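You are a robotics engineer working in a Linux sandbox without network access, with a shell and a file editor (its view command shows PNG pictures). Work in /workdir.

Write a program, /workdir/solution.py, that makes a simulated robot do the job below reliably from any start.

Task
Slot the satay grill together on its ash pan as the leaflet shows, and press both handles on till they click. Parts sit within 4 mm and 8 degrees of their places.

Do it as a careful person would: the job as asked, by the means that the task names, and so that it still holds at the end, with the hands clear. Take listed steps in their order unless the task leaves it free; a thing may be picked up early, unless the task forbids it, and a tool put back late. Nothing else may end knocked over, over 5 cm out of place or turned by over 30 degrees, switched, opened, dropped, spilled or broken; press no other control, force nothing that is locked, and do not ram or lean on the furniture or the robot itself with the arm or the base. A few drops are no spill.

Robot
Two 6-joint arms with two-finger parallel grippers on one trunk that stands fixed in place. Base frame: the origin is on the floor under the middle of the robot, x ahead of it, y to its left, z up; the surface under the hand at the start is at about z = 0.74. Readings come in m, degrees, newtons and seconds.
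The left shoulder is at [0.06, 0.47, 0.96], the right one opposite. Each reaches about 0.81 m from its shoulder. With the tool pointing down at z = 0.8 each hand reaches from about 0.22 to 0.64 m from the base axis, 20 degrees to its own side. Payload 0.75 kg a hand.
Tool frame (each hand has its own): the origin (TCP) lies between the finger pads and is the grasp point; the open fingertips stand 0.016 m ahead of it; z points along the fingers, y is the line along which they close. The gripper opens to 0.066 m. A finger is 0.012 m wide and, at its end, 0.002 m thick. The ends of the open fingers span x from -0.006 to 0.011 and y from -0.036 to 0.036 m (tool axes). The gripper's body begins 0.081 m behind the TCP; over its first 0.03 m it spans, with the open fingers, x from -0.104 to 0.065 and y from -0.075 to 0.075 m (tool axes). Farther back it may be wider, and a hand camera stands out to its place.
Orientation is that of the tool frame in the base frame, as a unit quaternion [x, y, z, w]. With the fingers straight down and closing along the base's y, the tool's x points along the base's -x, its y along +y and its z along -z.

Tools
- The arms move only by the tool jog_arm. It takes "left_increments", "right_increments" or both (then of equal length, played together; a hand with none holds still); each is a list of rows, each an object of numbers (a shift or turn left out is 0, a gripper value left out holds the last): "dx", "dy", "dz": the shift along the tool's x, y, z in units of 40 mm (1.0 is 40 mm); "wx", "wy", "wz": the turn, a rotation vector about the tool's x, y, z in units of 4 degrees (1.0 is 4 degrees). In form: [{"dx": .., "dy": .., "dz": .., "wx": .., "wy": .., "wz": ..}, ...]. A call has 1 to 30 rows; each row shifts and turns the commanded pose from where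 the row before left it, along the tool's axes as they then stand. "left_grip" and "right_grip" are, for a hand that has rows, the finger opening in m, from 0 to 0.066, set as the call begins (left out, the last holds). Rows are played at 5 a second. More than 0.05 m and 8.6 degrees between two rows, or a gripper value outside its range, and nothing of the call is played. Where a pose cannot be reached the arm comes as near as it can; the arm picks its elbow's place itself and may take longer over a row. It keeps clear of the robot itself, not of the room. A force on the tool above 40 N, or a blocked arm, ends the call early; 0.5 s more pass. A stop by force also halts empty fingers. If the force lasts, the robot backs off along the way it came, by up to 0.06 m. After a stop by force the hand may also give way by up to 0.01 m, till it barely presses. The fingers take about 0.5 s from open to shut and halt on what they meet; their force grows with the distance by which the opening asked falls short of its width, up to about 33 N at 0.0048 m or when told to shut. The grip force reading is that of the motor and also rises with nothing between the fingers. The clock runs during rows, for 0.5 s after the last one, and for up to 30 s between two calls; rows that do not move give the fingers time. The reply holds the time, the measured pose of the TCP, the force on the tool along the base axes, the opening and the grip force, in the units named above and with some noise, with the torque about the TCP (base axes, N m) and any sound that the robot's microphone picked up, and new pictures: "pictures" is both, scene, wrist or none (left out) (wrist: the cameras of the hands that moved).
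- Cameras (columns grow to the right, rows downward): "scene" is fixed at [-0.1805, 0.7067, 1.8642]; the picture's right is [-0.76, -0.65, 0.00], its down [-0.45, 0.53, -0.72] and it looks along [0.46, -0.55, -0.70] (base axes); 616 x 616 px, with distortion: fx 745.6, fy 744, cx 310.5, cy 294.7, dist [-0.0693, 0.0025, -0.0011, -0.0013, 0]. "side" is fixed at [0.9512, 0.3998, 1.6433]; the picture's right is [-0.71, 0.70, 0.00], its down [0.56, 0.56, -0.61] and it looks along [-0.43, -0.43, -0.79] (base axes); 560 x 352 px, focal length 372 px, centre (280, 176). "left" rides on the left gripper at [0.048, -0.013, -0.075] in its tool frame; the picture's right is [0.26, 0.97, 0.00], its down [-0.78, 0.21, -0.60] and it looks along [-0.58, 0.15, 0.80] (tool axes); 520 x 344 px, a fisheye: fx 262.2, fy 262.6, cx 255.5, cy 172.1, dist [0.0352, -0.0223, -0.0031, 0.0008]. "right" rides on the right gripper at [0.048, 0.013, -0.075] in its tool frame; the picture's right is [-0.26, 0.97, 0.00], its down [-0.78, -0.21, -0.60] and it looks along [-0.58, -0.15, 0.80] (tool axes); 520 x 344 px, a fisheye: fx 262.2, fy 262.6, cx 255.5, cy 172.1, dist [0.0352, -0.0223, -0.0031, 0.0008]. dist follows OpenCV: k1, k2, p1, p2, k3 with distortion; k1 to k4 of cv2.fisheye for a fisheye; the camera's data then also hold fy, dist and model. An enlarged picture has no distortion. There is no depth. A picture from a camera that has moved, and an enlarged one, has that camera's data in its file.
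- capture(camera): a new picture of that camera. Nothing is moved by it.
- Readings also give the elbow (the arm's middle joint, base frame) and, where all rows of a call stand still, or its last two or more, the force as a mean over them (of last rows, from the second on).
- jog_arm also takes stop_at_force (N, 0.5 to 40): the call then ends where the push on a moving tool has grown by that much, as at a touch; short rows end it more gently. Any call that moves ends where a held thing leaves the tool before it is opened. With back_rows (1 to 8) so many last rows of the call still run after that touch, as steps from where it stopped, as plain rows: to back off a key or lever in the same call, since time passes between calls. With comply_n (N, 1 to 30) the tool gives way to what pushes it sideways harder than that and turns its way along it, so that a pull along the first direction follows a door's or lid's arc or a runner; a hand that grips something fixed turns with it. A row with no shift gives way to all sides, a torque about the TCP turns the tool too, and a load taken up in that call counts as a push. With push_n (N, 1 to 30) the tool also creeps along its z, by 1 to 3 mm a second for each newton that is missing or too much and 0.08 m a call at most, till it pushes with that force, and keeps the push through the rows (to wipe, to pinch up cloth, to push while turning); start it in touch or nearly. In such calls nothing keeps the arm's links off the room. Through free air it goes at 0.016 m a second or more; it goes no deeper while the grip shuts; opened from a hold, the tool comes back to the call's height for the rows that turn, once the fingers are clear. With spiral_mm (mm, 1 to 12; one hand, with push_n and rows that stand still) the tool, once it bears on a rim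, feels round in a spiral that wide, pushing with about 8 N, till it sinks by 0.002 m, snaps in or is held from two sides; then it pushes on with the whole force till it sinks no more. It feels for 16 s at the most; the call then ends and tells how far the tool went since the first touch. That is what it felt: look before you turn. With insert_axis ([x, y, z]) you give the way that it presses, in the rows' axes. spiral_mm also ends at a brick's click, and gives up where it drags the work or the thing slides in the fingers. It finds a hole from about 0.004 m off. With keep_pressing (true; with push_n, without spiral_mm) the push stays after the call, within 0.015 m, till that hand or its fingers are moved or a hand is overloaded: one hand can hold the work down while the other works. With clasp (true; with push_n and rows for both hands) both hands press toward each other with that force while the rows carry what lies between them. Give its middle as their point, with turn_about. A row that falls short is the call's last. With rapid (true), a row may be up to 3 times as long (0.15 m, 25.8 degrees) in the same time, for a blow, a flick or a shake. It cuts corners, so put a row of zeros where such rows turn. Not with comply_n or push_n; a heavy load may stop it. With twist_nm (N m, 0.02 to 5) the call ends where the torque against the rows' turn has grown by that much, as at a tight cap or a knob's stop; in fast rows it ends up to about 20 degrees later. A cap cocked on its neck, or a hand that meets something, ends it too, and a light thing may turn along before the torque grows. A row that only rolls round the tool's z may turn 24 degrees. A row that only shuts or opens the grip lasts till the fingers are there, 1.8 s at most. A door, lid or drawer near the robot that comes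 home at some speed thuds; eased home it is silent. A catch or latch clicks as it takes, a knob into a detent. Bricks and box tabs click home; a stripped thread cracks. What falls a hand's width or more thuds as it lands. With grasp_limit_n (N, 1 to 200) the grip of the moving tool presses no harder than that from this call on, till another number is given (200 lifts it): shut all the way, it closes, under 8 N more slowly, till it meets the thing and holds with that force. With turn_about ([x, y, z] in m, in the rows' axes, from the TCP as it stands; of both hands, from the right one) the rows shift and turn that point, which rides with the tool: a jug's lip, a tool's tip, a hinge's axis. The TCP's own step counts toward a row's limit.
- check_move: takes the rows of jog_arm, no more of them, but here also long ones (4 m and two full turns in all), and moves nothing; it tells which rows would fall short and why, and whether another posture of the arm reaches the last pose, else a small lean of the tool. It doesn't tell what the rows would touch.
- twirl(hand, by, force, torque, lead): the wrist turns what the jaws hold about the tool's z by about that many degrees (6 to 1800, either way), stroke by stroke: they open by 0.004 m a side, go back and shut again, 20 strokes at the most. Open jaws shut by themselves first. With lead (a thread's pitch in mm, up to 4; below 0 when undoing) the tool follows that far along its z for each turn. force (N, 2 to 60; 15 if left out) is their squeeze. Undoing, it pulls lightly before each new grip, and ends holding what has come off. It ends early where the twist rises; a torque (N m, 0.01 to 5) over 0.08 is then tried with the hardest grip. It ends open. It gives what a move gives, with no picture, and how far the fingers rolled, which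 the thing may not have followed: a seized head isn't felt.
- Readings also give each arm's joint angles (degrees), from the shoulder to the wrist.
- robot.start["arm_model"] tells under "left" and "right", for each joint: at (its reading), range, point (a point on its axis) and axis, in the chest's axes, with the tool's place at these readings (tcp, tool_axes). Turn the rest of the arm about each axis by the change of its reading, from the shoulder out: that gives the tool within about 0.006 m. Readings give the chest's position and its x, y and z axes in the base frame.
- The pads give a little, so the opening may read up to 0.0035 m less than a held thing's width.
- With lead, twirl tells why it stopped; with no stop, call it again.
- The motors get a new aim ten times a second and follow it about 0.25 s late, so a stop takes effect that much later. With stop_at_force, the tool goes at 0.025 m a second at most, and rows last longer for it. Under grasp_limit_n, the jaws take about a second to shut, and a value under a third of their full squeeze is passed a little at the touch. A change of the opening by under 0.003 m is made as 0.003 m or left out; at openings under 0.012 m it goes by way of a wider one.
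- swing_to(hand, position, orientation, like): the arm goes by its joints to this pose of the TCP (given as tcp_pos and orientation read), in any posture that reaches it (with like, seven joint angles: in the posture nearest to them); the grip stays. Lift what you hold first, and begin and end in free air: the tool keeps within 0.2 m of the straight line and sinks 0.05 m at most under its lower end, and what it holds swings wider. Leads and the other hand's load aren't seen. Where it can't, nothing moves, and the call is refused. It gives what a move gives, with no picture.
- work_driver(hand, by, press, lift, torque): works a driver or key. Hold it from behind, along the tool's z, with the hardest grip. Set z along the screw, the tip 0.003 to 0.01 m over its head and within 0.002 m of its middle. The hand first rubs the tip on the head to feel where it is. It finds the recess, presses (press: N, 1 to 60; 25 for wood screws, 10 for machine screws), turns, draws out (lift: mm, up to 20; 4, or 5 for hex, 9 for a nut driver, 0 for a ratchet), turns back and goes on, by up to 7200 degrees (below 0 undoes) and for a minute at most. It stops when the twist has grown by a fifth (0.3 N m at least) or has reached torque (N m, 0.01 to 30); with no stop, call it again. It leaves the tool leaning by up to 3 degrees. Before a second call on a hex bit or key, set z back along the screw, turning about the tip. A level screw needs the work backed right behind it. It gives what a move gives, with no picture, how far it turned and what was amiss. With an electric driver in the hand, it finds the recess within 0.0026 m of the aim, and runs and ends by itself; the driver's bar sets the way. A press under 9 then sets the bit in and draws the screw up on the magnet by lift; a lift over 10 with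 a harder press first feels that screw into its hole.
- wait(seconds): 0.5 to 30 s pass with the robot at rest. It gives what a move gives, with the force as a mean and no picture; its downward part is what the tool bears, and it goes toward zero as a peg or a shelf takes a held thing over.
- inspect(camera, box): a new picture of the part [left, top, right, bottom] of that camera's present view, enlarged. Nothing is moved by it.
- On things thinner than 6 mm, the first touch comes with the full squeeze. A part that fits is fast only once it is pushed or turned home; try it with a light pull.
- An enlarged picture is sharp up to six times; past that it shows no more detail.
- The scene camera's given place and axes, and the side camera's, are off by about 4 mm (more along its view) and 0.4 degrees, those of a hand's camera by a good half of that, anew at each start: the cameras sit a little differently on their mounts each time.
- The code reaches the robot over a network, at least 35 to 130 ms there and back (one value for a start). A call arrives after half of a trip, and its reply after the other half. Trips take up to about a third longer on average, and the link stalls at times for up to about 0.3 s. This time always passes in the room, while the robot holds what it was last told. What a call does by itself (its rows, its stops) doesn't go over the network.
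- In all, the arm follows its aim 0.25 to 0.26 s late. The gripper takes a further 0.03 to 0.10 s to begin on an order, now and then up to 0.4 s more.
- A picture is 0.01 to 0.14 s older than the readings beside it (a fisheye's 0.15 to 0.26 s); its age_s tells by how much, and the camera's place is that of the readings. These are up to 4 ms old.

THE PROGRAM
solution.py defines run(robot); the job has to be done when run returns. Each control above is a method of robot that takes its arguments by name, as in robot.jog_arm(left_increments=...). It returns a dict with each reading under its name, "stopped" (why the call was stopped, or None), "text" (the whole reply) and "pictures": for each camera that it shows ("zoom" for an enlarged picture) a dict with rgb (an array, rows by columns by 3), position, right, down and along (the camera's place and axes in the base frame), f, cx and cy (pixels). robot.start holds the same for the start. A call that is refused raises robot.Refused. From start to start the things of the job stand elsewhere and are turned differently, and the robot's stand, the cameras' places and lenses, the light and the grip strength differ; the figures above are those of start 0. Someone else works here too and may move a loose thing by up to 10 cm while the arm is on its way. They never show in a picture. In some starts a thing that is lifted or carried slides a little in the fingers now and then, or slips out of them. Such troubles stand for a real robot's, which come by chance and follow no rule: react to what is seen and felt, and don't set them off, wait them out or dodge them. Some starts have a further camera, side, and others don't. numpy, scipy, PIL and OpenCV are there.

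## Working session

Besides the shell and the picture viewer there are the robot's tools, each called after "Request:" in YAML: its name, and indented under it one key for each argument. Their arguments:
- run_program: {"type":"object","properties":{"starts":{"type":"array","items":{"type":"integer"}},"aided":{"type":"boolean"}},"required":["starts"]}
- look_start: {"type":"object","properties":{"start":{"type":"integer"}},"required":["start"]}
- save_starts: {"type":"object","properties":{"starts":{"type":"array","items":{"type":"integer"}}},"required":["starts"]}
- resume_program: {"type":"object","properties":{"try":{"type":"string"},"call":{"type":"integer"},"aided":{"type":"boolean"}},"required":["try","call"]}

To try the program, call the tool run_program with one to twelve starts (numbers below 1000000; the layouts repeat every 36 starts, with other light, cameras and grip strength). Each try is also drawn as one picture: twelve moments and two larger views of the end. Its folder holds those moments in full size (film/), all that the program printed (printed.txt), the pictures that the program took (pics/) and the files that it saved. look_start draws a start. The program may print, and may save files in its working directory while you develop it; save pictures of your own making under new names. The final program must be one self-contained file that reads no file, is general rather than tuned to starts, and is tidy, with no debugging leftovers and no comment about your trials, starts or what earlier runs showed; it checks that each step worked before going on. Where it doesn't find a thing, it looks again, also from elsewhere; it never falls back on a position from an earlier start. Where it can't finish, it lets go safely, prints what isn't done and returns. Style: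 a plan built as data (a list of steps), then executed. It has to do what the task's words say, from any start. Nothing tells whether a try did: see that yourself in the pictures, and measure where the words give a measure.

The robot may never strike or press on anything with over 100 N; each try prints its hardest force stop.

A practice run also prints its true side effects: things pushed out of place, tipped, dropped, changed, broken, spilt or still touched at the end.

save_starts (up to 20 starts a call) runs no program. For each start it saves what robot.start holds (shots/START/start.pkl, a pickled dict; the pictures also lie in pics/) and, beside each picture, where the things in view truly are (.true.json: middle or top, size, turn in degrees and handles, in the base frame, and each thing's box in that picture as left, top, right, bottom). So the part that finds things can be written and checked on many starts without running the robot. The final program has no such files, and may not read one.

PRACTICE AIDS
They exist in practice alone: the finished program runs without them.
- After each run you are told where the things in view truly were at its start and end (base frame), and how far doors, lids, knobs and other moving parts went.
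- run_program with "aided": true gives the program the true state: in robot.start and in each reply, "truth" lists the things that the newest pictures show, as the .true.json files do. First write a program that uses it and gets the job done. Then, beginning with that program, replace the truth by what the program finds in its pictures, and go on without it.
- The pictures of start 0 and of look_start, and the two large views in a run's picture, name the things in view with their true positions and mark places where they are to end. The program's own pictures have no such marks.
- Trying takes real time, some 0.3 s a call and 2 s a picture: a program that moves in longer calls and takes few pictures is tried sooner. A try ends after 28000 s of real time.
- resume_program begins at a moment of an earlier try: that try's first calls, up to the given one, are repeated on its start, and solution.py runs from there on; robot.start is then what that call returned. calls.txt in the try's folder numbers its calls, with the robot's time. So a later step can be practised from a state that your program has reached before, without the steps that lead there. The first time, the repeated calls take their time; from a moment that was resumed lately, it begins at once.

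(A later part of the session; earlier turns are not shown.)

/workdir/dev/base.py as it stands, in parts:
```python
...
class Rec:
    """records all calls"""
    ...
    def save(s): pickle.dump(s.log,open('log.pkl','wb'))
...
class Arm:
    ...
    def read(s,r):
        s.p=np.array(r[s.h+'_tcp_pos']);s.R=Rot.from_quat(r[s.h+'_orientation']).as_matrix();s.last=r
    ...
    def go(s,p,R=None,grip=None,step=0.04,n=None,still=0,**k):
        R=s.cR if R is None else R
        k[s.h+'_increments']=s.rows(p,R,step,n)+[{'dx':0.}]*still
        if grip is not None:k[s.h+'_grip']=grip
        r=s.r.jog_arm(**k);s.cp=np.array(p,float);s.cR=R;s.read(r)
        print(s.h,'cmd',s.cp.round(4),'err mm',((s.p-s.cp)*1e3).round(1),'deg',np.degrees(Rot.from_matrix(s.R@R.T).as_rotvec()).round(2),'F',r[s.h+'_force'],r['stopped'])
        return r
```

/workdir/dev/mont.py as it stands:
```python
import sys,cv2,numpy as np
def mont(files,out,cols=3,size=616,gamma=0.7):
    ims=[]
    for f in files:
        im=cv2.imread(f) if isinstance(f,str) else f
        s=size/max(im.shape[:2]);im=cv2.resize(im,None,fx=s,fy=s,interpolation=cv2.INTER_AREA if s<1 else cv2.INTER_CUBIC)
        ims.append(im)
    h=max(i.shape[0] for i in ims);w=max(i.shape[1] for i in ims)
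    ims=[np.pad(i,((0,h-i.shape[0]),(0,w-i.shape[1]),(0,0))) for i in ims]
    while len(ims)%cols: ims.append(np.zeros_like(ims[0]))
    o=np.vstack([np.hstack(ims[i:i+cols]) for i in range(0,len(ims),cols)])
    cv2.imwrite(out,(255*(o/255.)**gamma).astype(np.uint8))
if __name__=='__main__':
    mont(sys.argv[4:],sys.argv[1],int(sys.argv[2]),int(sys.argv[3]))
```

View /workdir/v/a.png

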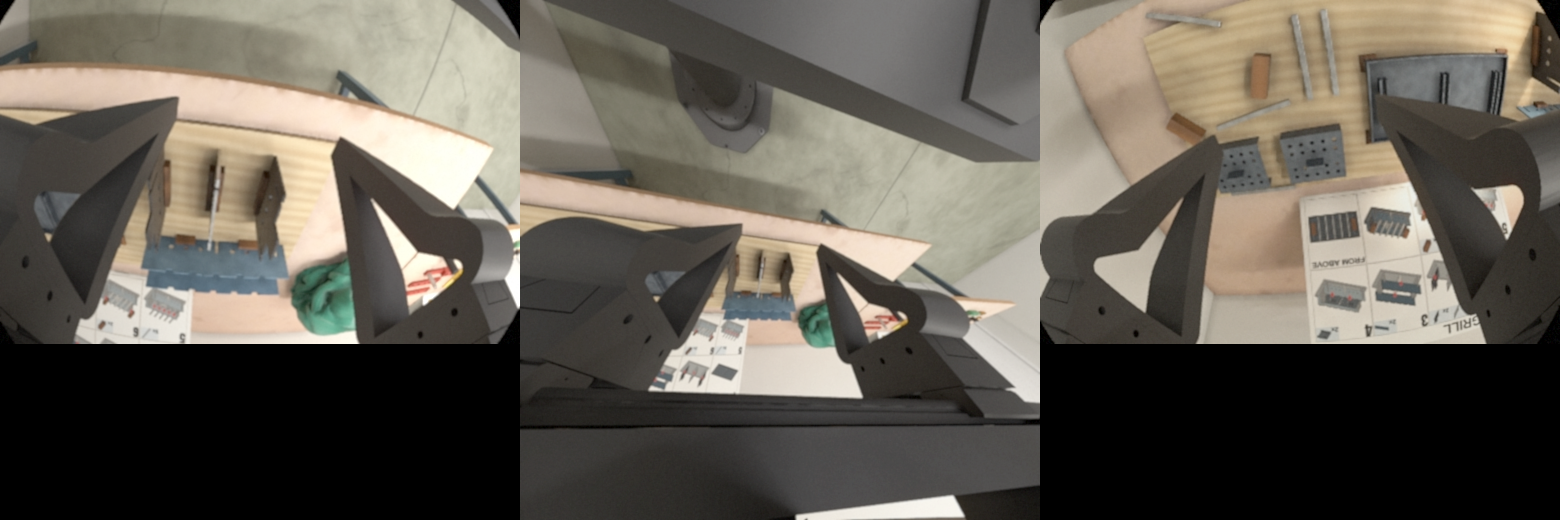

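```bash
cd /workdir
cat > dev/kin.py <<'EOF'
import numpy as np
from scipy.spatial.transform import Rotation as Rot
def rx(a):
    c,s=np.cos(np.radians(a)),np.sin(np.radians(a));return np.array([[1,0,0],[0,c,-s],[0,s,c]])
def ry(a):
    c,s=np.cos(np.radians(a)),np.sin(np.radians(a));return np.array([[c,0,s],[0,1,0],[-s,0,c]])
def rz(a):
    c,s=np.cos(np.radians(a)),np.sin(np.radians(a));return np.array([[c,-s,0],[s,c,0],[0,0,1]])
def pose(p=(0,0,0),R=None):
    T=np.eye(4);T[:3,3]=p
    if R is not None:T[:3,:3]=R
    return T
SG={'left':-1,'right':1}
def fk(h,q):
    s=SG[h];sh=np.array([0.06,-s*0.47,0.96])
    R=rz(s*q[0])@ry(q[1]);e=sh+R@[0.0595,0,0.3];R=R@ry(q[2]);w=e+R@[0,0,0.3]
    R=R@rz(s*q[3])@ry(q[4])@rz(s*q[5]);return pose(w+R@[0,0,0.1997],R)
def ik(h,T):
    s=SG[h];d=T[:3,3]-0.1997*T[:3,2]-[0.06,-s*0.47,0.96];D=np.linalg.norm(d);a,b=np.hypot(0.0595,0.3),0.3
    if D>0.604:return None,D
    az=np.degrees(np.arctan2(d[1],d[0]));el=np.degrees(np.arcsin(d[2]/D))
    q2=78.78-el-np.degrees(np.arccos((a*a+D*D-b*b)/(2*a*D)));q4=180-np.degrees(np.arccos((a*a+b*b-D*D)/(2*a*b)))+11.22
    M=(rz(az)@ry(q2+q4)).T@T[:3,:3]
    q5,q6,q7=np.degrees([np.arctan2(M[1,2],M[0,2]),np.arccos(M[2,2]),np.arctan2(M[2,1],-M[2,0])])
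    return np.array([s*az,q2,q4,s*q5,q6,s*q7]),D
def tool(p,heading=0,lean=0,spin=0):
    return pose(p,rz(heading)@ry(180-lean)@rz(spin))
EOF
cat > dev/e2.py <<'EOF'
import sys;sys.path.insert(0,'/workdir/dev')
from base import *
from kin import *
def run(robot):
    robot=Rec(robot)
    b=np.array([t for t in robot.start['truth'] if 'board' in t['name']][0]['centre']);b[2]=0.75
    A={h:Arm(robot,h) for h in('left','right')}
    rng=np.random.default_rng(1)
    def goq(h,T,**k):
        a=A[h];q0=ik(h,pose(a.cp,a.cR))[0];q1=ik(h,T)[0];n=int(np.abs(q1-q0).sum()/7)+1
        rows=[]
        for i in range(1,n+1):
            Ti=fk(h,q0+(q1-q0)*i/n);Ti[2,3]=max(Ti[2,3],0.91);rows+=a.rows(Ti[:3,3],Ti[:3,:3]);a.cp=Ti[:3,3];a.cR=Ti[:3,:3]
        rows+=[{'dx':0.}]*3
        while rows:
            r=robot.jog_arm(**{h+'_increments':rows[:30]},**(k if len(rows)<=30 else {}));rows=rows[30:]
            if r['stopped']: print(r['stopped']);a.read(r);a.cp=a.p;a.cR=a.R;break
        a.read(r);robot.log[-1][2]['cmd']=T
    for h in A:
        s=-SG[h];n=0;q0=ik(h,pose(A[h].cp,A[h].cR))[0]
        while n<36:
            p=b+[rng.uniform(-0.25,0.08),s*rng.uniform(-0.03,0.36),rng.uniform(0.17,0.24)]
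            T=tool(p,-s*rng.uniform(-20,100),rng.uniform(-10,55),rng.choice([0,180,90,-90,0,180])+rng.uniform(-20,20))
            q,D=ik(h,T)
            if q is None or D>0.585 or D<0.3 or abs(q[5])>165 or abs(q[3])>100 or not 20<q[4]<115 or np.abs(q-q0).max()>110:continue
            c=T@[0.048,-s*0.013,-0.075,1];d=T[:3,:3]@[-0.577,s*0.152,0.802]
            if d[2]>-0.5:continue
            hit=c[:3]+d*(0.75-c[2])/d[2]-b
            if abs(hit[0])>0.12 or not -0.15<hit[1]<0.3:continue
            goq(h,T,pictures='wrist');n+=1;q0=q
            robot.inspect(camera=h,box=[115,32,395,312])
        goq(h,tool([0.3,s*0.35,1.0]))
    robot.save();print('done')
EOF
cp dev/e2.py solution.py; python3 -c "
import sys;sys.path.insert(0,'dev')
from kin import *
T=fk('left',[60.93, 20.37, 60.81, -0.01, 99.49, 60.79]);print(T.round(4),ik('left',T))"
```

```text
[[-1.      0.0024 -0.0055  0.2808]
 [ 0.0024  0.9999  0.0103  0.0729]
 [ 0.0056  0.0103 -0.9999  1.0668]
 [ 0.      0.      0.      1.    ]] (array([ 6.0930000e+01,  2.0368083e+01,  6.0811917e+01, -1.0000000e-02,
        9.9490000e+01,  6.0790000e+01]), np.float64(0.5499944737031524))
```

Request:
run_program:
  starts: [5,8,17]
  aided: true

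```text
start 5: the program ran to its end; ended at 408 s after 160 calls; force stops 0; side effects: none; picture: runs/004_start5/film.png
truly, at the start (base frame, m): end plate middle [0.44, 0.18, 0.802], turned -90.0 degrees; end plate middle [0.44, 0.32, 0.802], turned -90.0 degrees; dividing plate middle [0.44, 0.25, 0.781], turned -90.0 degrees; side plate middle [0.622, 0.265, 0.784], turned -90.0 degrees; side plate middle [0.562, 0.265, 0.784], turned -90.0 degrees; charcoal grate middle [0.598, -0.24, 0.773], turned -90.0 degrees; charcoal grate middle [0.569, -0.383, 0.773], turned -173.0 degrees; grill bar middle [0.444, -0.193, 0.754], turned -90.0 degrees; grill bar middle [0.444, -0.231, 0.754], turned -90.0 degrees; grill bar middle [0.444, -0.269, 0.754], turned -90.0 degrees; grill bar middle [0.394, -0.295, 0.754], turned -90.0 degrees; grill bar middle [0.339, -0.186, 0.75], turned -15.0 degrees; wooden handle middle [0.425, -0.356, 0.762], turned 53.0 degrees; wooden handle middle [0.493, -0.486, 0.751], turned -125.0 degrees; grill kitting board middle [0.51, -0.025, 0.753], turned -90.0 degrees; ash pan middle [0.525, -0.025, 0.76], turned -90.0 degrees
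truly, at the end (base frame, m): end plate middle [0.44, 0.18, 0.802], turned -90.0 degrees; end plate middle [0.44, 0.32, 0.802], turned -90.0 degrees; dividing plate middle [0.44, 0.25, 0.781], turned -90.0 degrees; side plate middle [0.622, 0.265, 0.784], turned -90.0 degrees; side plate middle [0.562, 0.265, 0.784], turned -90.0 degrees; charcoal grate middle [0.598, -0.24, 0.773], turned -90.0 degrees; charcoal grate middle [0.569, -0.383, 0.773], turned -173.0 degrees; grill bar middle [0.444, -0.193, 0.754], turned -90.0 degrees; grill bar middle [0.444, -0.231, 0.754], turned -90.0 degrees; grill bar middle [0.444, -0.269, 0.754], turned -90.0 degrees; grill bar middle [0.394, -0.295, 0.754], turned -90.0 degrees; grill bar middle [0.339, -0.186, 0.75], turned -15.0 degrees; wooden handle middle [0.425, -0.356, 0.762], turned 53.0 degrees; wooden handle middle [0.493, -0.486, 0.751], turned -125.0 degrees
done

start 8: the program ran to its end; ended at 449 s after 169 calls; force stops 0; side effects: none; picture: runs/004_start8/film.png
truly, at the start (base frame, m): end plate middle [0.39, 0.13, 0.802], turned -90.0 degrees; end plate middle [0.39, 0.27, 0.802], turned -90.0 degrees; dividing plate middle [0.39, 0.2, 0.781], turned -90.0 degrees; side plate middle [0.572, 0.215, 0.784], turned -90.0 degrees; side plate middle [0.512, 0.215, 0.784], turned -90.0 degrees; charcoal grate middle [0.548, -0.29, 0.773], turned -90.0 degrees; charcoal grate middle [0.548, -0.42, 0.773], turned -90.0 degrees; grill bar middle [0.394, -0.243, 0.754], turned -90.0 degrees; grill bar middle [0.394, -0.281, 0.754], turned -90.0 degrees; grill bar middle [0.612, -0.396, 0.754], turned -2.0 degrees; grill bar middle [0.464, -0.373, 0.754], turned 9.0 degrees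; grill bar middle [0.296, -0.433, 0.753], turned -27.0 degrees; wooden handle middle [0.461, -0.484, 0.762], turned 132.0 degrees; wooden handle middle [0.405, -0.342, 0.762], turned -108.0 degrees; ash pan middle [0.475, -0.075, 0.76], turned -90.0 degrees; grill kitting board middle [0.46, -0.075, 0.753], turned -90.0 degrees
truly, at the end (base frame, m): end plate middle [0.39, 0.13, 0.802], turned -90.0 degrees; end plate middle [0.39, 0.27, 0.802], turned -90.0 degrees; dividing plate middle [0.39, 0.2, 0.781], turned -90.0 degrees; side plate middle [0.572, 0.215, 0.784], turned -90.0 degrees; side plate middle [0.512, 0.215, 0.784], turned -90.0 degrees; charcoal grate middle [0.548, -0.29, 0.773], turned -90.0 degrees; charcoal grate middle [0.548, -0.42, 0.773], turned -90.0 degrees; grill bar middle [0.394, -0.243, 0.754], turned -90.0 degrees; grill bar middle [0.394, -0.281, 0.754], turned -90.0 degrees; grill bar middle [0.612, -0.396, 0.754], turned -2.0 degrees; grill bar middle [0.464, -0.373, 0.754], turned 9.0 degrees; grill bar middle [0.296, -0.433, 0.753], turned -27.0 degrees; wooden handle middle [0.461, -0.484, 0.762], turned 132.0 degrees; wooden handle middle [0.405, -0.342, 0.762], turned -108.0 degrees; ash pan middle [0.475, -0.075, 0.76], turned -90.0 degrees; grill kitting board middle [0.46, -0.075, 0.753], turned -90.0 degrees
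done

start 17: the program ran to its end; ended at 411 s after 160 calls; force stops 0; side effects: none; picture: runs/004_start17/film.png
truly, at the start (base frame, m): end plate middle [0.44, 0.18, 0.802], turned -90.0 degrees; end plate middle [0.44, 0.32, 0.802], turned -90.0 degrees; dividing plate middle [0.44, 0.25, 0.781], turned -90.0 degrees; side plate middle [0.622, 0.265, 0.784], turned -90.0 degrees; side plate middle [0.562, 0.265, 0.784], turned -90.0 degrees; charcoal grate middle [0.598, -0.24, 0.773], turned -90.0 degrees; charcoal grate middle [0.598, -0.37, 0.773], turned -90.0 degrees; grill bar middle [0.444, -0.193, 0.754], turned -90.0 degrees; grill bar middle [0.341, -0.256, 0.751], turned -23.0 degrees; grill bar middle [0.444, -0.269, 0.754], turned -90.0 degrees; grill bar middle [0.576, -0.458, 0.753], turned 72.0 degrees; grill bar middle [0.444, -0.345, 0.754], turned -90.0 degrees; wooden handle middle [0.366, -0.467, 0.759], turned -52.0 degrees; wooden handle middle [0.316, -0.375, 0.751], turned -178.0 degrees; grill kitting board middle [0.51, -0.025, 0.753], turned -90.0 degrees; ash pan middle [0.525, -0.025, 0.76], turned -90.0 degrees
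truly, at the end (base frame, m): end plate middle [0.44, 0.18, 0.802], turned -90.0 degrees; end plate middle [0.44, 0.32, 0.802], turned -90.0 degrees; dividing plate middle [0.44, 0.25, 0.781], turned -90.0 degrees; side plate middle [0.622, 0.265, 0.784], turned -90.0 degrees; side plate middle [0.562, 0.265, 0.784], turned -90.0 degrees; charcoal grate middle [0.598, -0.24, 0.773], turned -90.0 degrees; charcoal grate middle [0.598, -0.37, 0.773], turned -90.0 degrees; grill bar middle [0.444, -0.193, 0.754], turned -90.0 degrees; grill bar middle [0.341, -0.256, 0.751], turned -23.0 degrees; grill bar middle [0.444, -0.269, 0.754], turned -90.0 degrees; grill bar middle [0.576, -0.458, 0.753], turned 72.0 degrees; grill bar middle [0.444, -0.345, 0.754], turned -90.0 degrees; wooden handle middle [0.366, -0.467, 0.759], turned -52.0 degrees; wooden handle middle [0.316, -0.375, 0.751], turned -178.0 degrees
done
```

```bash
cd /workdir; ls runs
```

```text
002_start0
003_start3
004_start17
004_start5
004_start8
```

```bash
cd /workdir; cat > dev/sheet.py <<'EOF'
import sys,glob,cv2,os
sys.path.insert(0,'/workdir/dev')
from mont import mont
def sheet(files,out,cols,size):
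    ims=[]
    for f in files:
        im=cv2.imread(f);cv2.putText(im,os.path.basename(f)[:9],(5,int(14*im.shape[1]/size)),0,0.45*im.shape[1]/size,(0,255,255),max(1,int(im.shape[1]/size)));ims.append(im)
    mont(ims,out,cols,size)
if __name__=='__main__': sheet(sys.argv[4:],sys.argv[1],int(sys.argv[2]),int(sys.argv[3]))
EOF
ls -l --time-style=full-iso runs/004*/log.pkl | cut -c30-; python3 dev/sheet.py v/a.png 10 190 runs/004_start17/pics/*zoom.png
```

```text
09 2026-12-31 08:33:24.701609708 +0000 runs/004_start17/log.pkl
28 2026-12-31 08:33:48.321610704 +0000 runs/004_start5/log.pkl
15 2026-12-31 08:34:01.869611275 +0000 runs/004_start8/log.pkl
```

View /workdir/v/a.png

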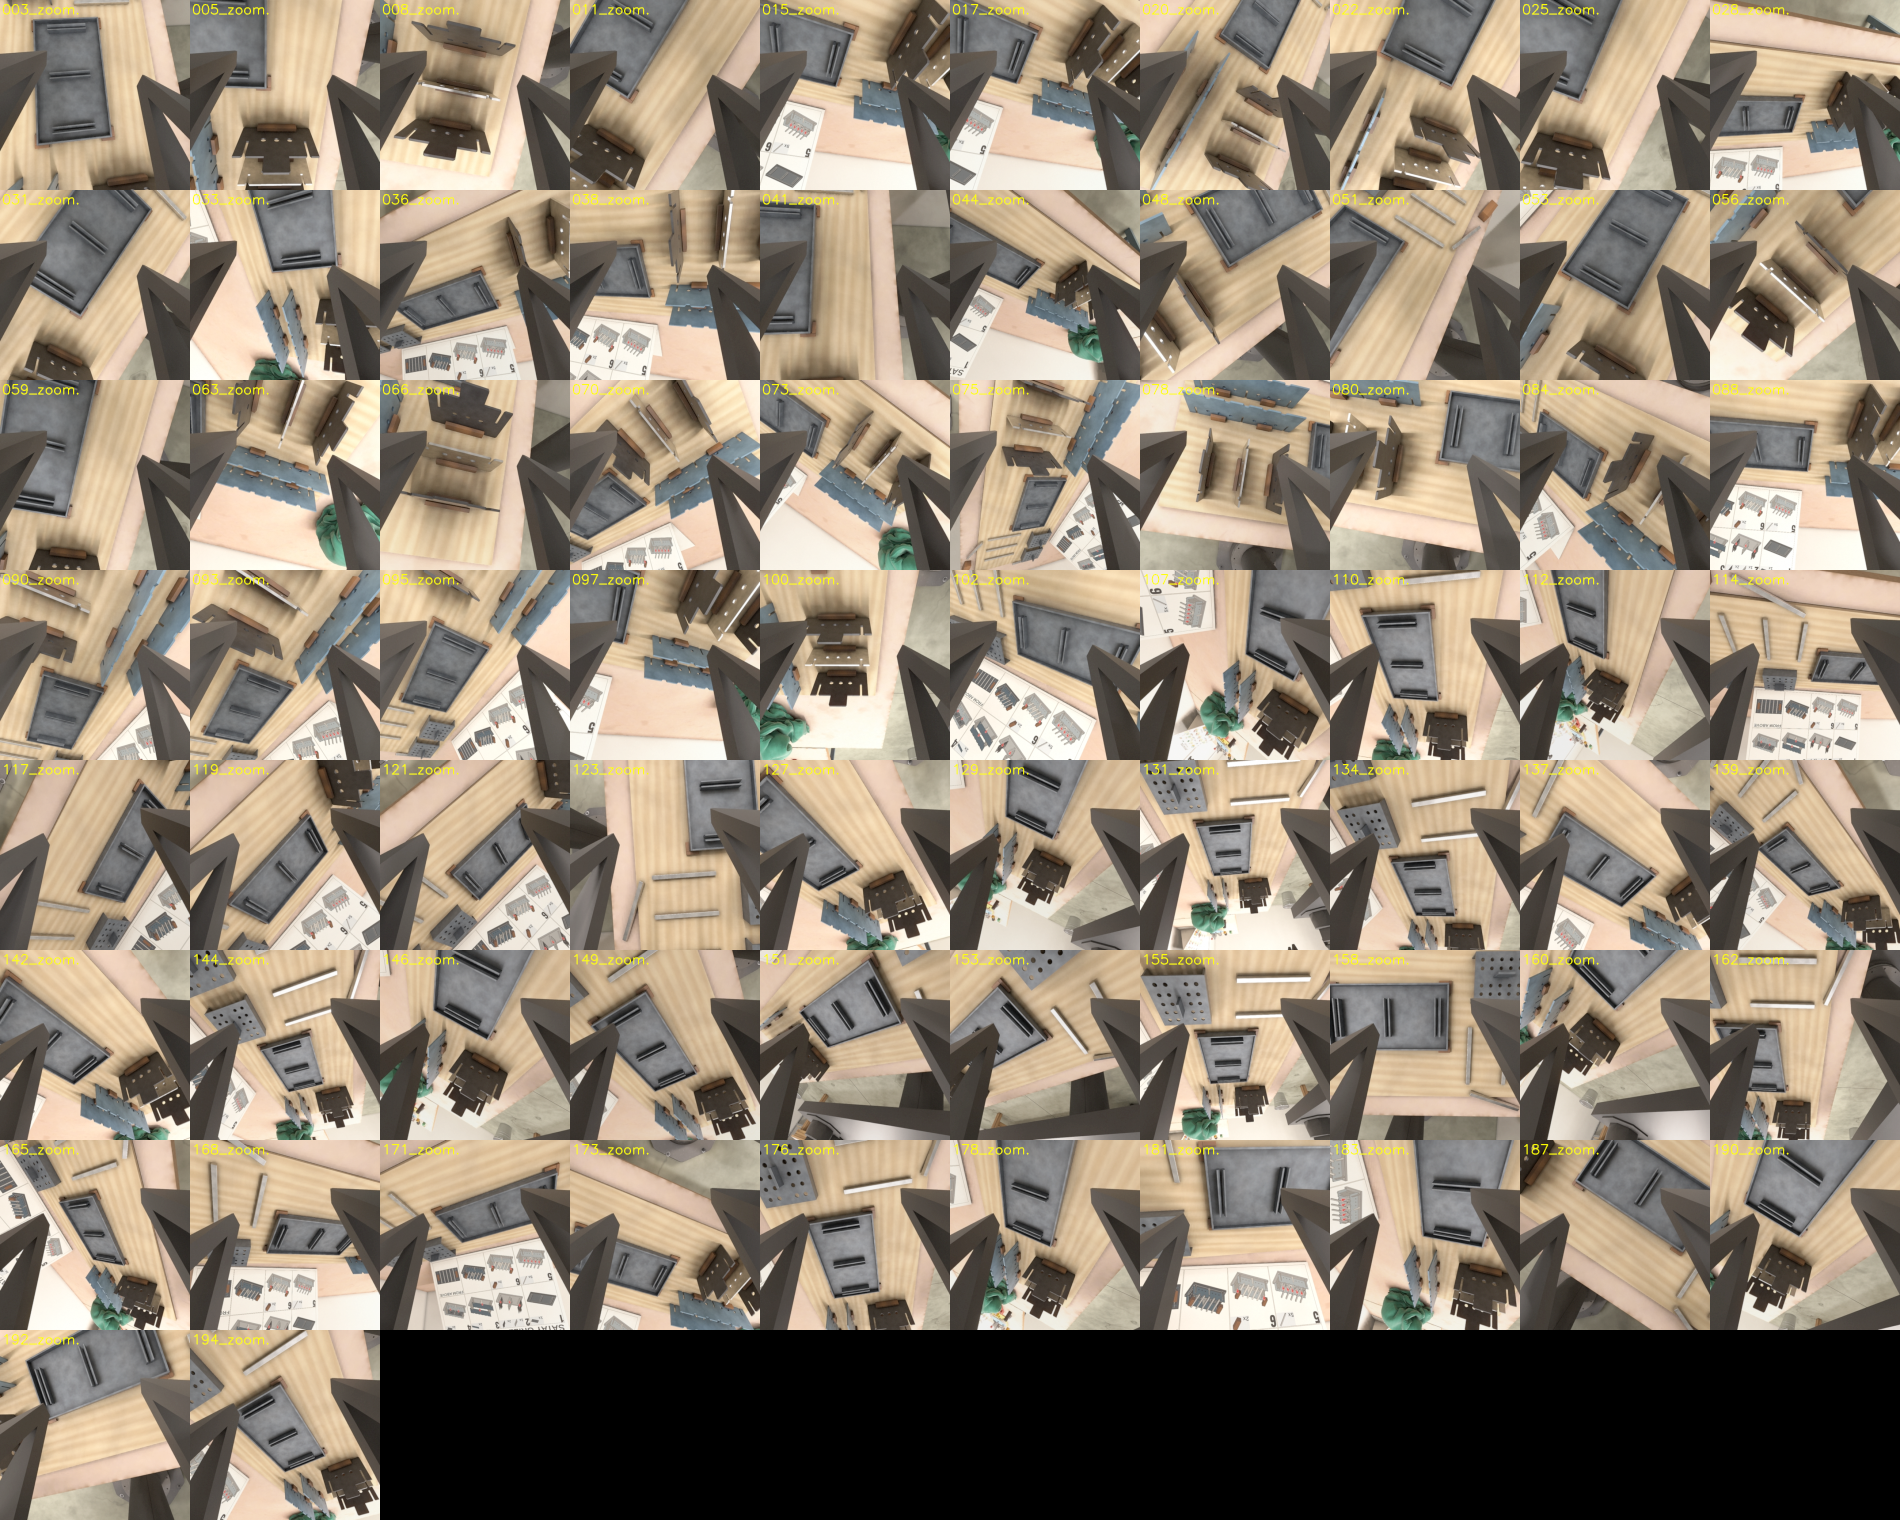

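```bash
cd /workdir; python3 - <<'EOF'
import pickle,numpy as np
L=pickle.load(open('runs/004_start17/log.pkl','rb'))
X=[];y=[]
for n,k,d in L[1:]:
    if n=='jog_arm': X.append([1,len(k.get('left_increments',k.get('right_increments'))),'pictures' in k]);y.append(d['wall'])
print(np.linalg.lstsq(np.array(X,float),y,rcond=None)[0],np.mean([d['wall'] for n,k,d in L if n=='inspect']))
EOF
cat > dev/e3.py <<'EOF'
import sys;sys.path.insert(0,'/workdir/dev')
from base import *
from kin import *
import cv2
def run(robot):
    robot=Rec(robot)
    A={h:Arm(robot,h) for h in('left','right')}
    def goq(h,T,**k):
        a=A[h];q0=ik(h,pose(a.cp,a.cR))[0];q1=ik(h,T)[0];n=int(np.abs(q1-q0).sum()/12)+1
        rows=[]
        for i in range(1,n+1):
            Ti=fk(h,q0+(q1-q0)*i/n);rows+=a.rows(Ti[:3,3],Ti[:3,:3]);a.cp=Ti[:3,3];a.cR=Ti[:3,:3]
        rows+=[{'dx':0.}]*3
        while rows:
            r=robot.jog_arm(**{h+'_increments':rows[:30]},**(k if len(rows)<=30 else {}));rows=rows[30:]
        a.read(r);return r
    def zoom(h,pic,p,half):
        c=np.array([pic['right'],pic['down'],pic['along']])@(np.array(p)-pic['position']);r=np.hypot(*c[:2])
        uv=c[:2]/r*(np.arctan2(r,c[2]) if h in A else r/c[2])*pic['f']+[pic['cx'],pic['cy']]
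        try: robot.inspect(camera=h,box=[int(v) for v in [*(uv-half),*(uv+half)]])
        except Exception as e: print(e)
    for c in('scene','side'):
      for p in [(0.562,0.2,0.784),(0.562,0.32,0.784),(0.622,0.2,0.784),(0.622,0.32,0.784),(0.493,-0.486,0.751),(0.459,0.09,0.75),(0.525,-0.025,0.76)]:
        zoom(c,robot.start['pictures'][c],p,50 if c=='scene' else 40)
    goq('left',tool([0.42,0.0,0.92],0,20));r=goq('left',tool([0.44,0.0,0.80],0,30),pictures='wrist');zoom('left',r['pictures']['left'],(0.49,-0.025,0.76),45)
    goq('left',tool([0.42,0.0,0.92],0,20));r=goq('left',tool([0.42,0.26,0.92],0,10),pictures='wrist');zoom('left',r['pictures']['left'],(0.562,0.265,0.784),80)
    for w in (0.04,0.02,0.008,0.0,0.066): A['left'].go(A['left'].cp,grip=w,still=4,pictures='wrist');print(A['left'].last['left_width'],A['left'].last['left_finger_force'])
    for hd in (55,-125):
        d=rz(hd)@[1,0,0]
        goq('right',tool(np.array([0.493,-0.486,0.9])-d*0.05,hd,20))
        r=goq('right',tool(np.array([0.493,-0.486,0.81])-d*0.06,hd,20),pictures='wrist');zoom('right',r['pictures']['right'],(0.493,-0.486,0.751),65)
        goq('right',tool(np.array([0.493,-0.486,0.9])-d*0.05,hd,20))
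        break
    d=rz(-125)@[1,0,0]
    goq('right',tool(np.array([0.493,-0.486,0.9])-d*0.07,-125,10))
    r=goq('right',tool(np.array([0.493,-0.486,0.83])-d*0.07,-125,10),pictures='wrist');zoom('right',r['pictures']['right'],(0.493,-0.486,0.751),65)
    goq('right',tool(np.array([0.493,-0.486,0.93])-d*0.07,-125,10))
    # the two hands look at each other
    goq('right',tool([0.40,-0.14,1.02],90,55))
    for sp in (0,90):
        goq('left',tool([0.40,0.14,0.94],0,0,sp));r=robot.capture(camera='right');zoom('right',r['pictures']['right'],(0.4,0.14,1.02),120)
    L=A['left'];goq('left',tool([0.5,0.075,0.9],0,25))
    for i in range(3): L.go(L.cp)
    for ax in range(3):
        for sg in (1,-1):
            for i in range(7):
                d=np.zeros(3);d[ax]=sg*0.001
                L.go(L.cp+d)
    robot.save();print('\n'*3000)
EOF
cp dev/e3.py solution.py
```

```text
[0.60272942 0.12924589 0.62198866] 0.7633092999458313
```

Request:
run_program:
  starts: [5]

```text
start 5: the program ran to its end; ended at 97 s after 88 calls; force stops 0; side effects: none; picture: runs/005_start5/film.png
truly, at the start (base frame, m): end plate middle [0.44, 0.18, 0.802], turned -90.0 degrees; end plate middle [0.44, 0.32, 0.802], turned -90.0 degrees; dividing plate middle [0.44, 0.25, 0.781], turned -90.0 degrees; side plate middle [0.622, 0.265, 0.784], turned -90.0 degrees; side plate middle [0.562, 0.265, 0.784], turned -90.0 degrees; charcoal grate middle [0.598, -0.24, 0.773], turned -90.0 degrees; charcoal grate middle [0.569, -0.383, 0.773], turned -173.0 degrees; grill bar middle [0.444, -0.193, 0.754], turned -90.0 degrees; grill bar middle [0.444, -0.231, 0.754], turned -90.0 degrees; grill bar middle [0.444, -0.269, 0.754], turned -90.0 degrees; grill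 bar middle [0.394, -0.295, 0.754], turned -90.0 degrees; grill bar middle [0.339, -0.186, 0.75], turned -15.0 degrees; wooden handle middle [0.425, -0.356, 0.762], turned 53.0 degrees; wooden handle middle [0.493, -0.486, 0.751], turned -125.0 degrees; grill kitting board middle [0.51, -0.025, 0.753], turned -90.0 degrees; ash pan middle [0.525, -0.025, 0.76], turned -90.0 degrees
truly, at the end (base frame, m): end plate middle [0.44, 0.18, 0.802], turned -90.0 degrees; end plate middle [0.44, 0.32, 0.802], turned -90.0 degrees; dividing plate middle [0.44, 0.25, 0.781], turned -90.0 degrees; side plate middle [0.622, 0.265, 0.784], turned -90.0 degrees; side plate middle [0.562, 0.265, 0.784], turned -90.0 degrees; charcoal grate middle [0.598, -0.24, 0.773], turned -90.0 degrees; charcoal grate middle [0.569, -0.383, 0.773], turned -173.0 degrees; grill bar middle [0.444, -0.193, 0.754], turned -90.0 degrees; grill bar middle [0.444, -0.231, 0.754], turned -90.0 degrees; grill bar middle [0.444, -0.269, 0.754], turned -90.0 degrees; grill bar middle [0.394, -0.295, 0.754], turned -90.0 degrees; grill bar middle [0.339, -0.186, 0.75], turned -15.0 degrees; wooden handle middle [0.425, -0.356, 0.762], turned 53.0 degrees; wooden handle middle [0.493, -0.486, 0.751], turned -125.0 degrees; ash pan middle [0.525, -0.025, 0.76], turned -90.0 degrees; grill kitting board middle [0.51, -0.025, 0.753], turned -90.0 degrees
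```

```bash
cd /workdir; grep -v '^$' runs/005*/printed.txt | cut -c10-120 | sed 's/None//'; python3 dev/sheet.py v/a.png 3 600 $(ls runs/005_start5/pics/*zoom.png | tail -6)
```

```text
[0.42 0.26 0.92] err mm [-0.6 -2.1 -7.8] deg [0.11 1.05 0.01] F [9.5, -6.4, -1.5] 

[0.42 0.26 0.92] err mm [-0.9 -1.9 -7.8] deg [0.11 1.05 0.01] F [10.7, -7.2, -1.5] 
1
[0.42 0.26 0.92] err mm [-1.  -1.7 -7.7] deg [0.1  1.05 0.12] F [9.0, -6.3, -0.8] 
1
[0.42 0.26 0.92] err mm [-1.  -1.6 -7.5] deg [0.1  1.05 0.12] F [5.7, -4.7, -1.9] 

[0.42 0.26 0.92] err mm [-1.1 -1.5 -7.4] deg [0.1  1.05 0.12] F [0.6, -0.6, -0.9] 
1
[0.5   0.075 0.9  ] err mm [-1.8  2.   2.8] deg [-0.27  0.76  0.17] F [-11.3, 12.6, 0.2] 
[0.5   0.075 0.9  ] err mm [-1.7  1.8  2.9] deg [-0.27  0.76  0.17] F [-10.0, 11.4, 0.7] 
[0.5   0.075 0.9  ] err mm [-1.6  1.6  2.9] deg [-0.27  0.76  0.17] F [-9.4, 10.5, -0.1] 
[0.501 0.075 0.9  ] err mm [-2.6  1.3  2.6] deg [-0.27  0.76  0.17] F [-12.2, 13.5, -0.3] 
[0.502 0.075 0.9  ] err mm [-2.5  0.7  2.4] deg [-0.39  0.63  0.15] F [-13.1, 13.1, -0.9] 
[0.503 0.075 0.9  ] err mm [-1.9 -0.6  3.1] deg [-0.47  0.51  0.01] F [-11.5, 12.9, -0.5] 
[0.504 0.075 0.9  ] err mm [-1.9 -0.7  3.1] deg [-0.58  0.4  -0.01] F [-13.5, 13.9, -2.4] 
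[0.505 0.075 0.9  ] err mm [-2.6 -0.5  3.1] deg [-0.58  0.4  -0.01] F [-11.0, 11.3, -0.6] 
[0.506 0.075 0.9  ] err mm [-2.7 -1.3  2.7] deg [-0.58  0.4  -0.01] F [-13.1, 14.0, -1.8] 
[0.507 0.075 0.9  ] err mm [-1.7 -1.2  2.5] deg [-0.47  0.29  0.01] F [-12.7, 14.0, -2.7] 
[0.506 0.075 0.9  ] err mm [-0.6 -1.2  2.5] deg [-0.47  0.29  0.01] F [-2.2, 1.5, 2.6] 
[0.505 0.075 0.9  ] err mm [ 0.4 -1.1  2.4] deg [-0.47  0.29  0.01] F [-1.9, 2.4, 1.0] 
[0.504 0.075 0.9  ] err mm [ 1.3 -1.1  2.2] deg [-0.47  0.29  0.01] F [-0.3, -0.2, 1.9] 
[0.503 0.075 0.9  ] err mm [ 1.3 -0.7  0.9] deg [-0.39  0.51  0.15] F [6.2, -6.3, 2.5] 
[0.502 0.075 0.9  ] err mm [ 1.5 -1.   0.2] deg [-0.39  0.51  0.15] F [5.7, -7.0, 2.5] 
[0.501 0.075 0.9  ] err mm [ 1.5 -1.4 -0.7] deg [-0.27  0.63  0.17] F [7.1, -7.4, 2.4] 
[0.5   0.075 0.9  ] err mm [ 0.8 -0.1 -4.2] deg [-0.02  0.87  0.11] F [6.7, -7.0, 1.2] 
[0.5   0.076 0.9  ] err mm [ 0.1 -0.3 -6.1] deg [0.2  0.99 0.16] F [9.6, -10.8, 1.3] 
[0.5   0.077 0.9  ] err mm [-0.8 -0.7 -8.2] deg [0.22 1.1  0.05] F [10.6, -11.0, 0.6] 
[0.5   0.078 0.9  ] err mm [-1.4 -0.8 -9.9] deg [ 0.47  1.21 -0.01] F [11.5, -12.8, 0.5] 
[0.5   0.079 0.9  ] err mm [ -1.9  -0.8 -11.5] deg [0.56 1.35 0.12] F [11.4, -14.1, 0.4] 
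[0.5  0.08 0.9 ] err mm [ -1.9  -1.7 -11.6] deg [0.56 1.35 0.12] F [10.4, -12.9, -0.2] 
[0.5   0.081 0.9  ] err mm [ -1.6  -1.  -13.1] deg [0.58 1.46 0.01] F [12.8, -14.6, -1.5] 
[0.5   0.082 0.9  ] err mm [ -1.3  -1.3 -14.2] deg [0.58 1.46 0.01] F [12.9, -14.2, -0.3] 
[0.5   0.081 0.9  ] err mm [ -1.7   0.4 -15.1] deg [0.67 1.57 0.15] F [10.0, -10.2, -1.7] 
[0.5  0.08 0.9 ] err mm [ -1.6   1.3 -14.9] deg [0.67 1.46 0.15] F [-2.5, 3.0, -4.2] 
[0.5   0.079 0.9  ] err mm [ -2.2   1.7 -14.4] deg [0.7  1.46 0.04] F [-0.2, 1.6, -3.3] 
[0.5   0.078 0.9  ] err mm [ -2.1   2.5 -14.1] deg [0.67 1.46 0.15] F [-2.0, 3.1, -3.9] 
[0.5   0.077 0.9  ] err mm [ -1.8   2.3 -11.9] deg [0.58 1.23 0.01] F [-5.7, 6.9, -5.1] 
[0.5   0.076 0.9  ] err mm [-1.3  1.8 -9.5] deg [ 0.47  1.23 -0.01] F [-6.7, 7.8, -3.9] 
[0.5   0.075 0.9  ] err mm [-1.3  1.6 -7.8] deg [0.22 0.99 0.05] F [-7.2, 9.9, -3.6] 
[0.5   0.075 0.901] err mm [-1.2  1.4 -8.4] deg [0.22 0.99 0.05] F [-7.8, 9.5, -3.3] 
[0.5   0.075 0.902] err mm [-0.9  1.1 -7.8] deg [0.31 0.99 0.19] F [-8.0, 8.7, -3.8] 
[0.5   0.075 0.903] err mm [-0.5  1.1 -8. ] deg [0.31 0.87 0.19] F [-7.5, 8.9, -4.2] 
[0.5   0.075 0.904] err mm [-0.7  1.4 -8.9] deg [0.31 0.99 0.19] F [-3.9, 3.8, -2.8] 
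[0.5   0.075 0.905] err mm [-1.   1.6 -9.3] deg [0.42 0.99 0.21] F [-8.1, 8.5, -3.3] 
[0.5   0.075 0.906] err mm [-1.   1.4 -9.9] deg [0.42 0.99 0.21] F [-5.7, 7.3, -3.5] 
[0.5   0.075 0.907] err mm [ -1.2   1.7 -10.8] deg [0.53 1.1  0.24] F [-6.0, 6.8, -5.5] 
[0.5   0.075 0.906] err mm [-1.1  1.8 -9.5] deg [0.53 1.1  0.24] F [-1.6, 1.7, -3.3] 
[0.5   0.075 0.905] err mm [-1.1  1.7 -8.3] deg [0.53 1.1  0.24] F [-0.6, 1.5, -2.6] 
[0.5   0.075 0.904] err mm [-1.1  1.5 -7.2] deg [0.42 0.99 0.21] F [2.0, -0.9, -0.2] 
[0.5   0.075 0.903] err mm [-1.   1.1 -6. ] deg [0.31 0.99 0.19] F [1.8, -1.9, 0.7] 
[0.5   0.075 0.902] err mm [-0.9  0.9 -4.9] deg [0.31 0.87 0.19] F [0.9, -1.3, 0.8] 
[0.5   0.075 0.901] err mm [-0.4  0.3 -3.6] deg [0.22 0.76 0.05] F [5.6, -7.3, 1.3] 
[0.5   0.075 0.9  ] err mm [-0.4  0.3 -2.6] deg [0.22 0.76 0.05] F [-0.1, 0.6, 0.7] 
```

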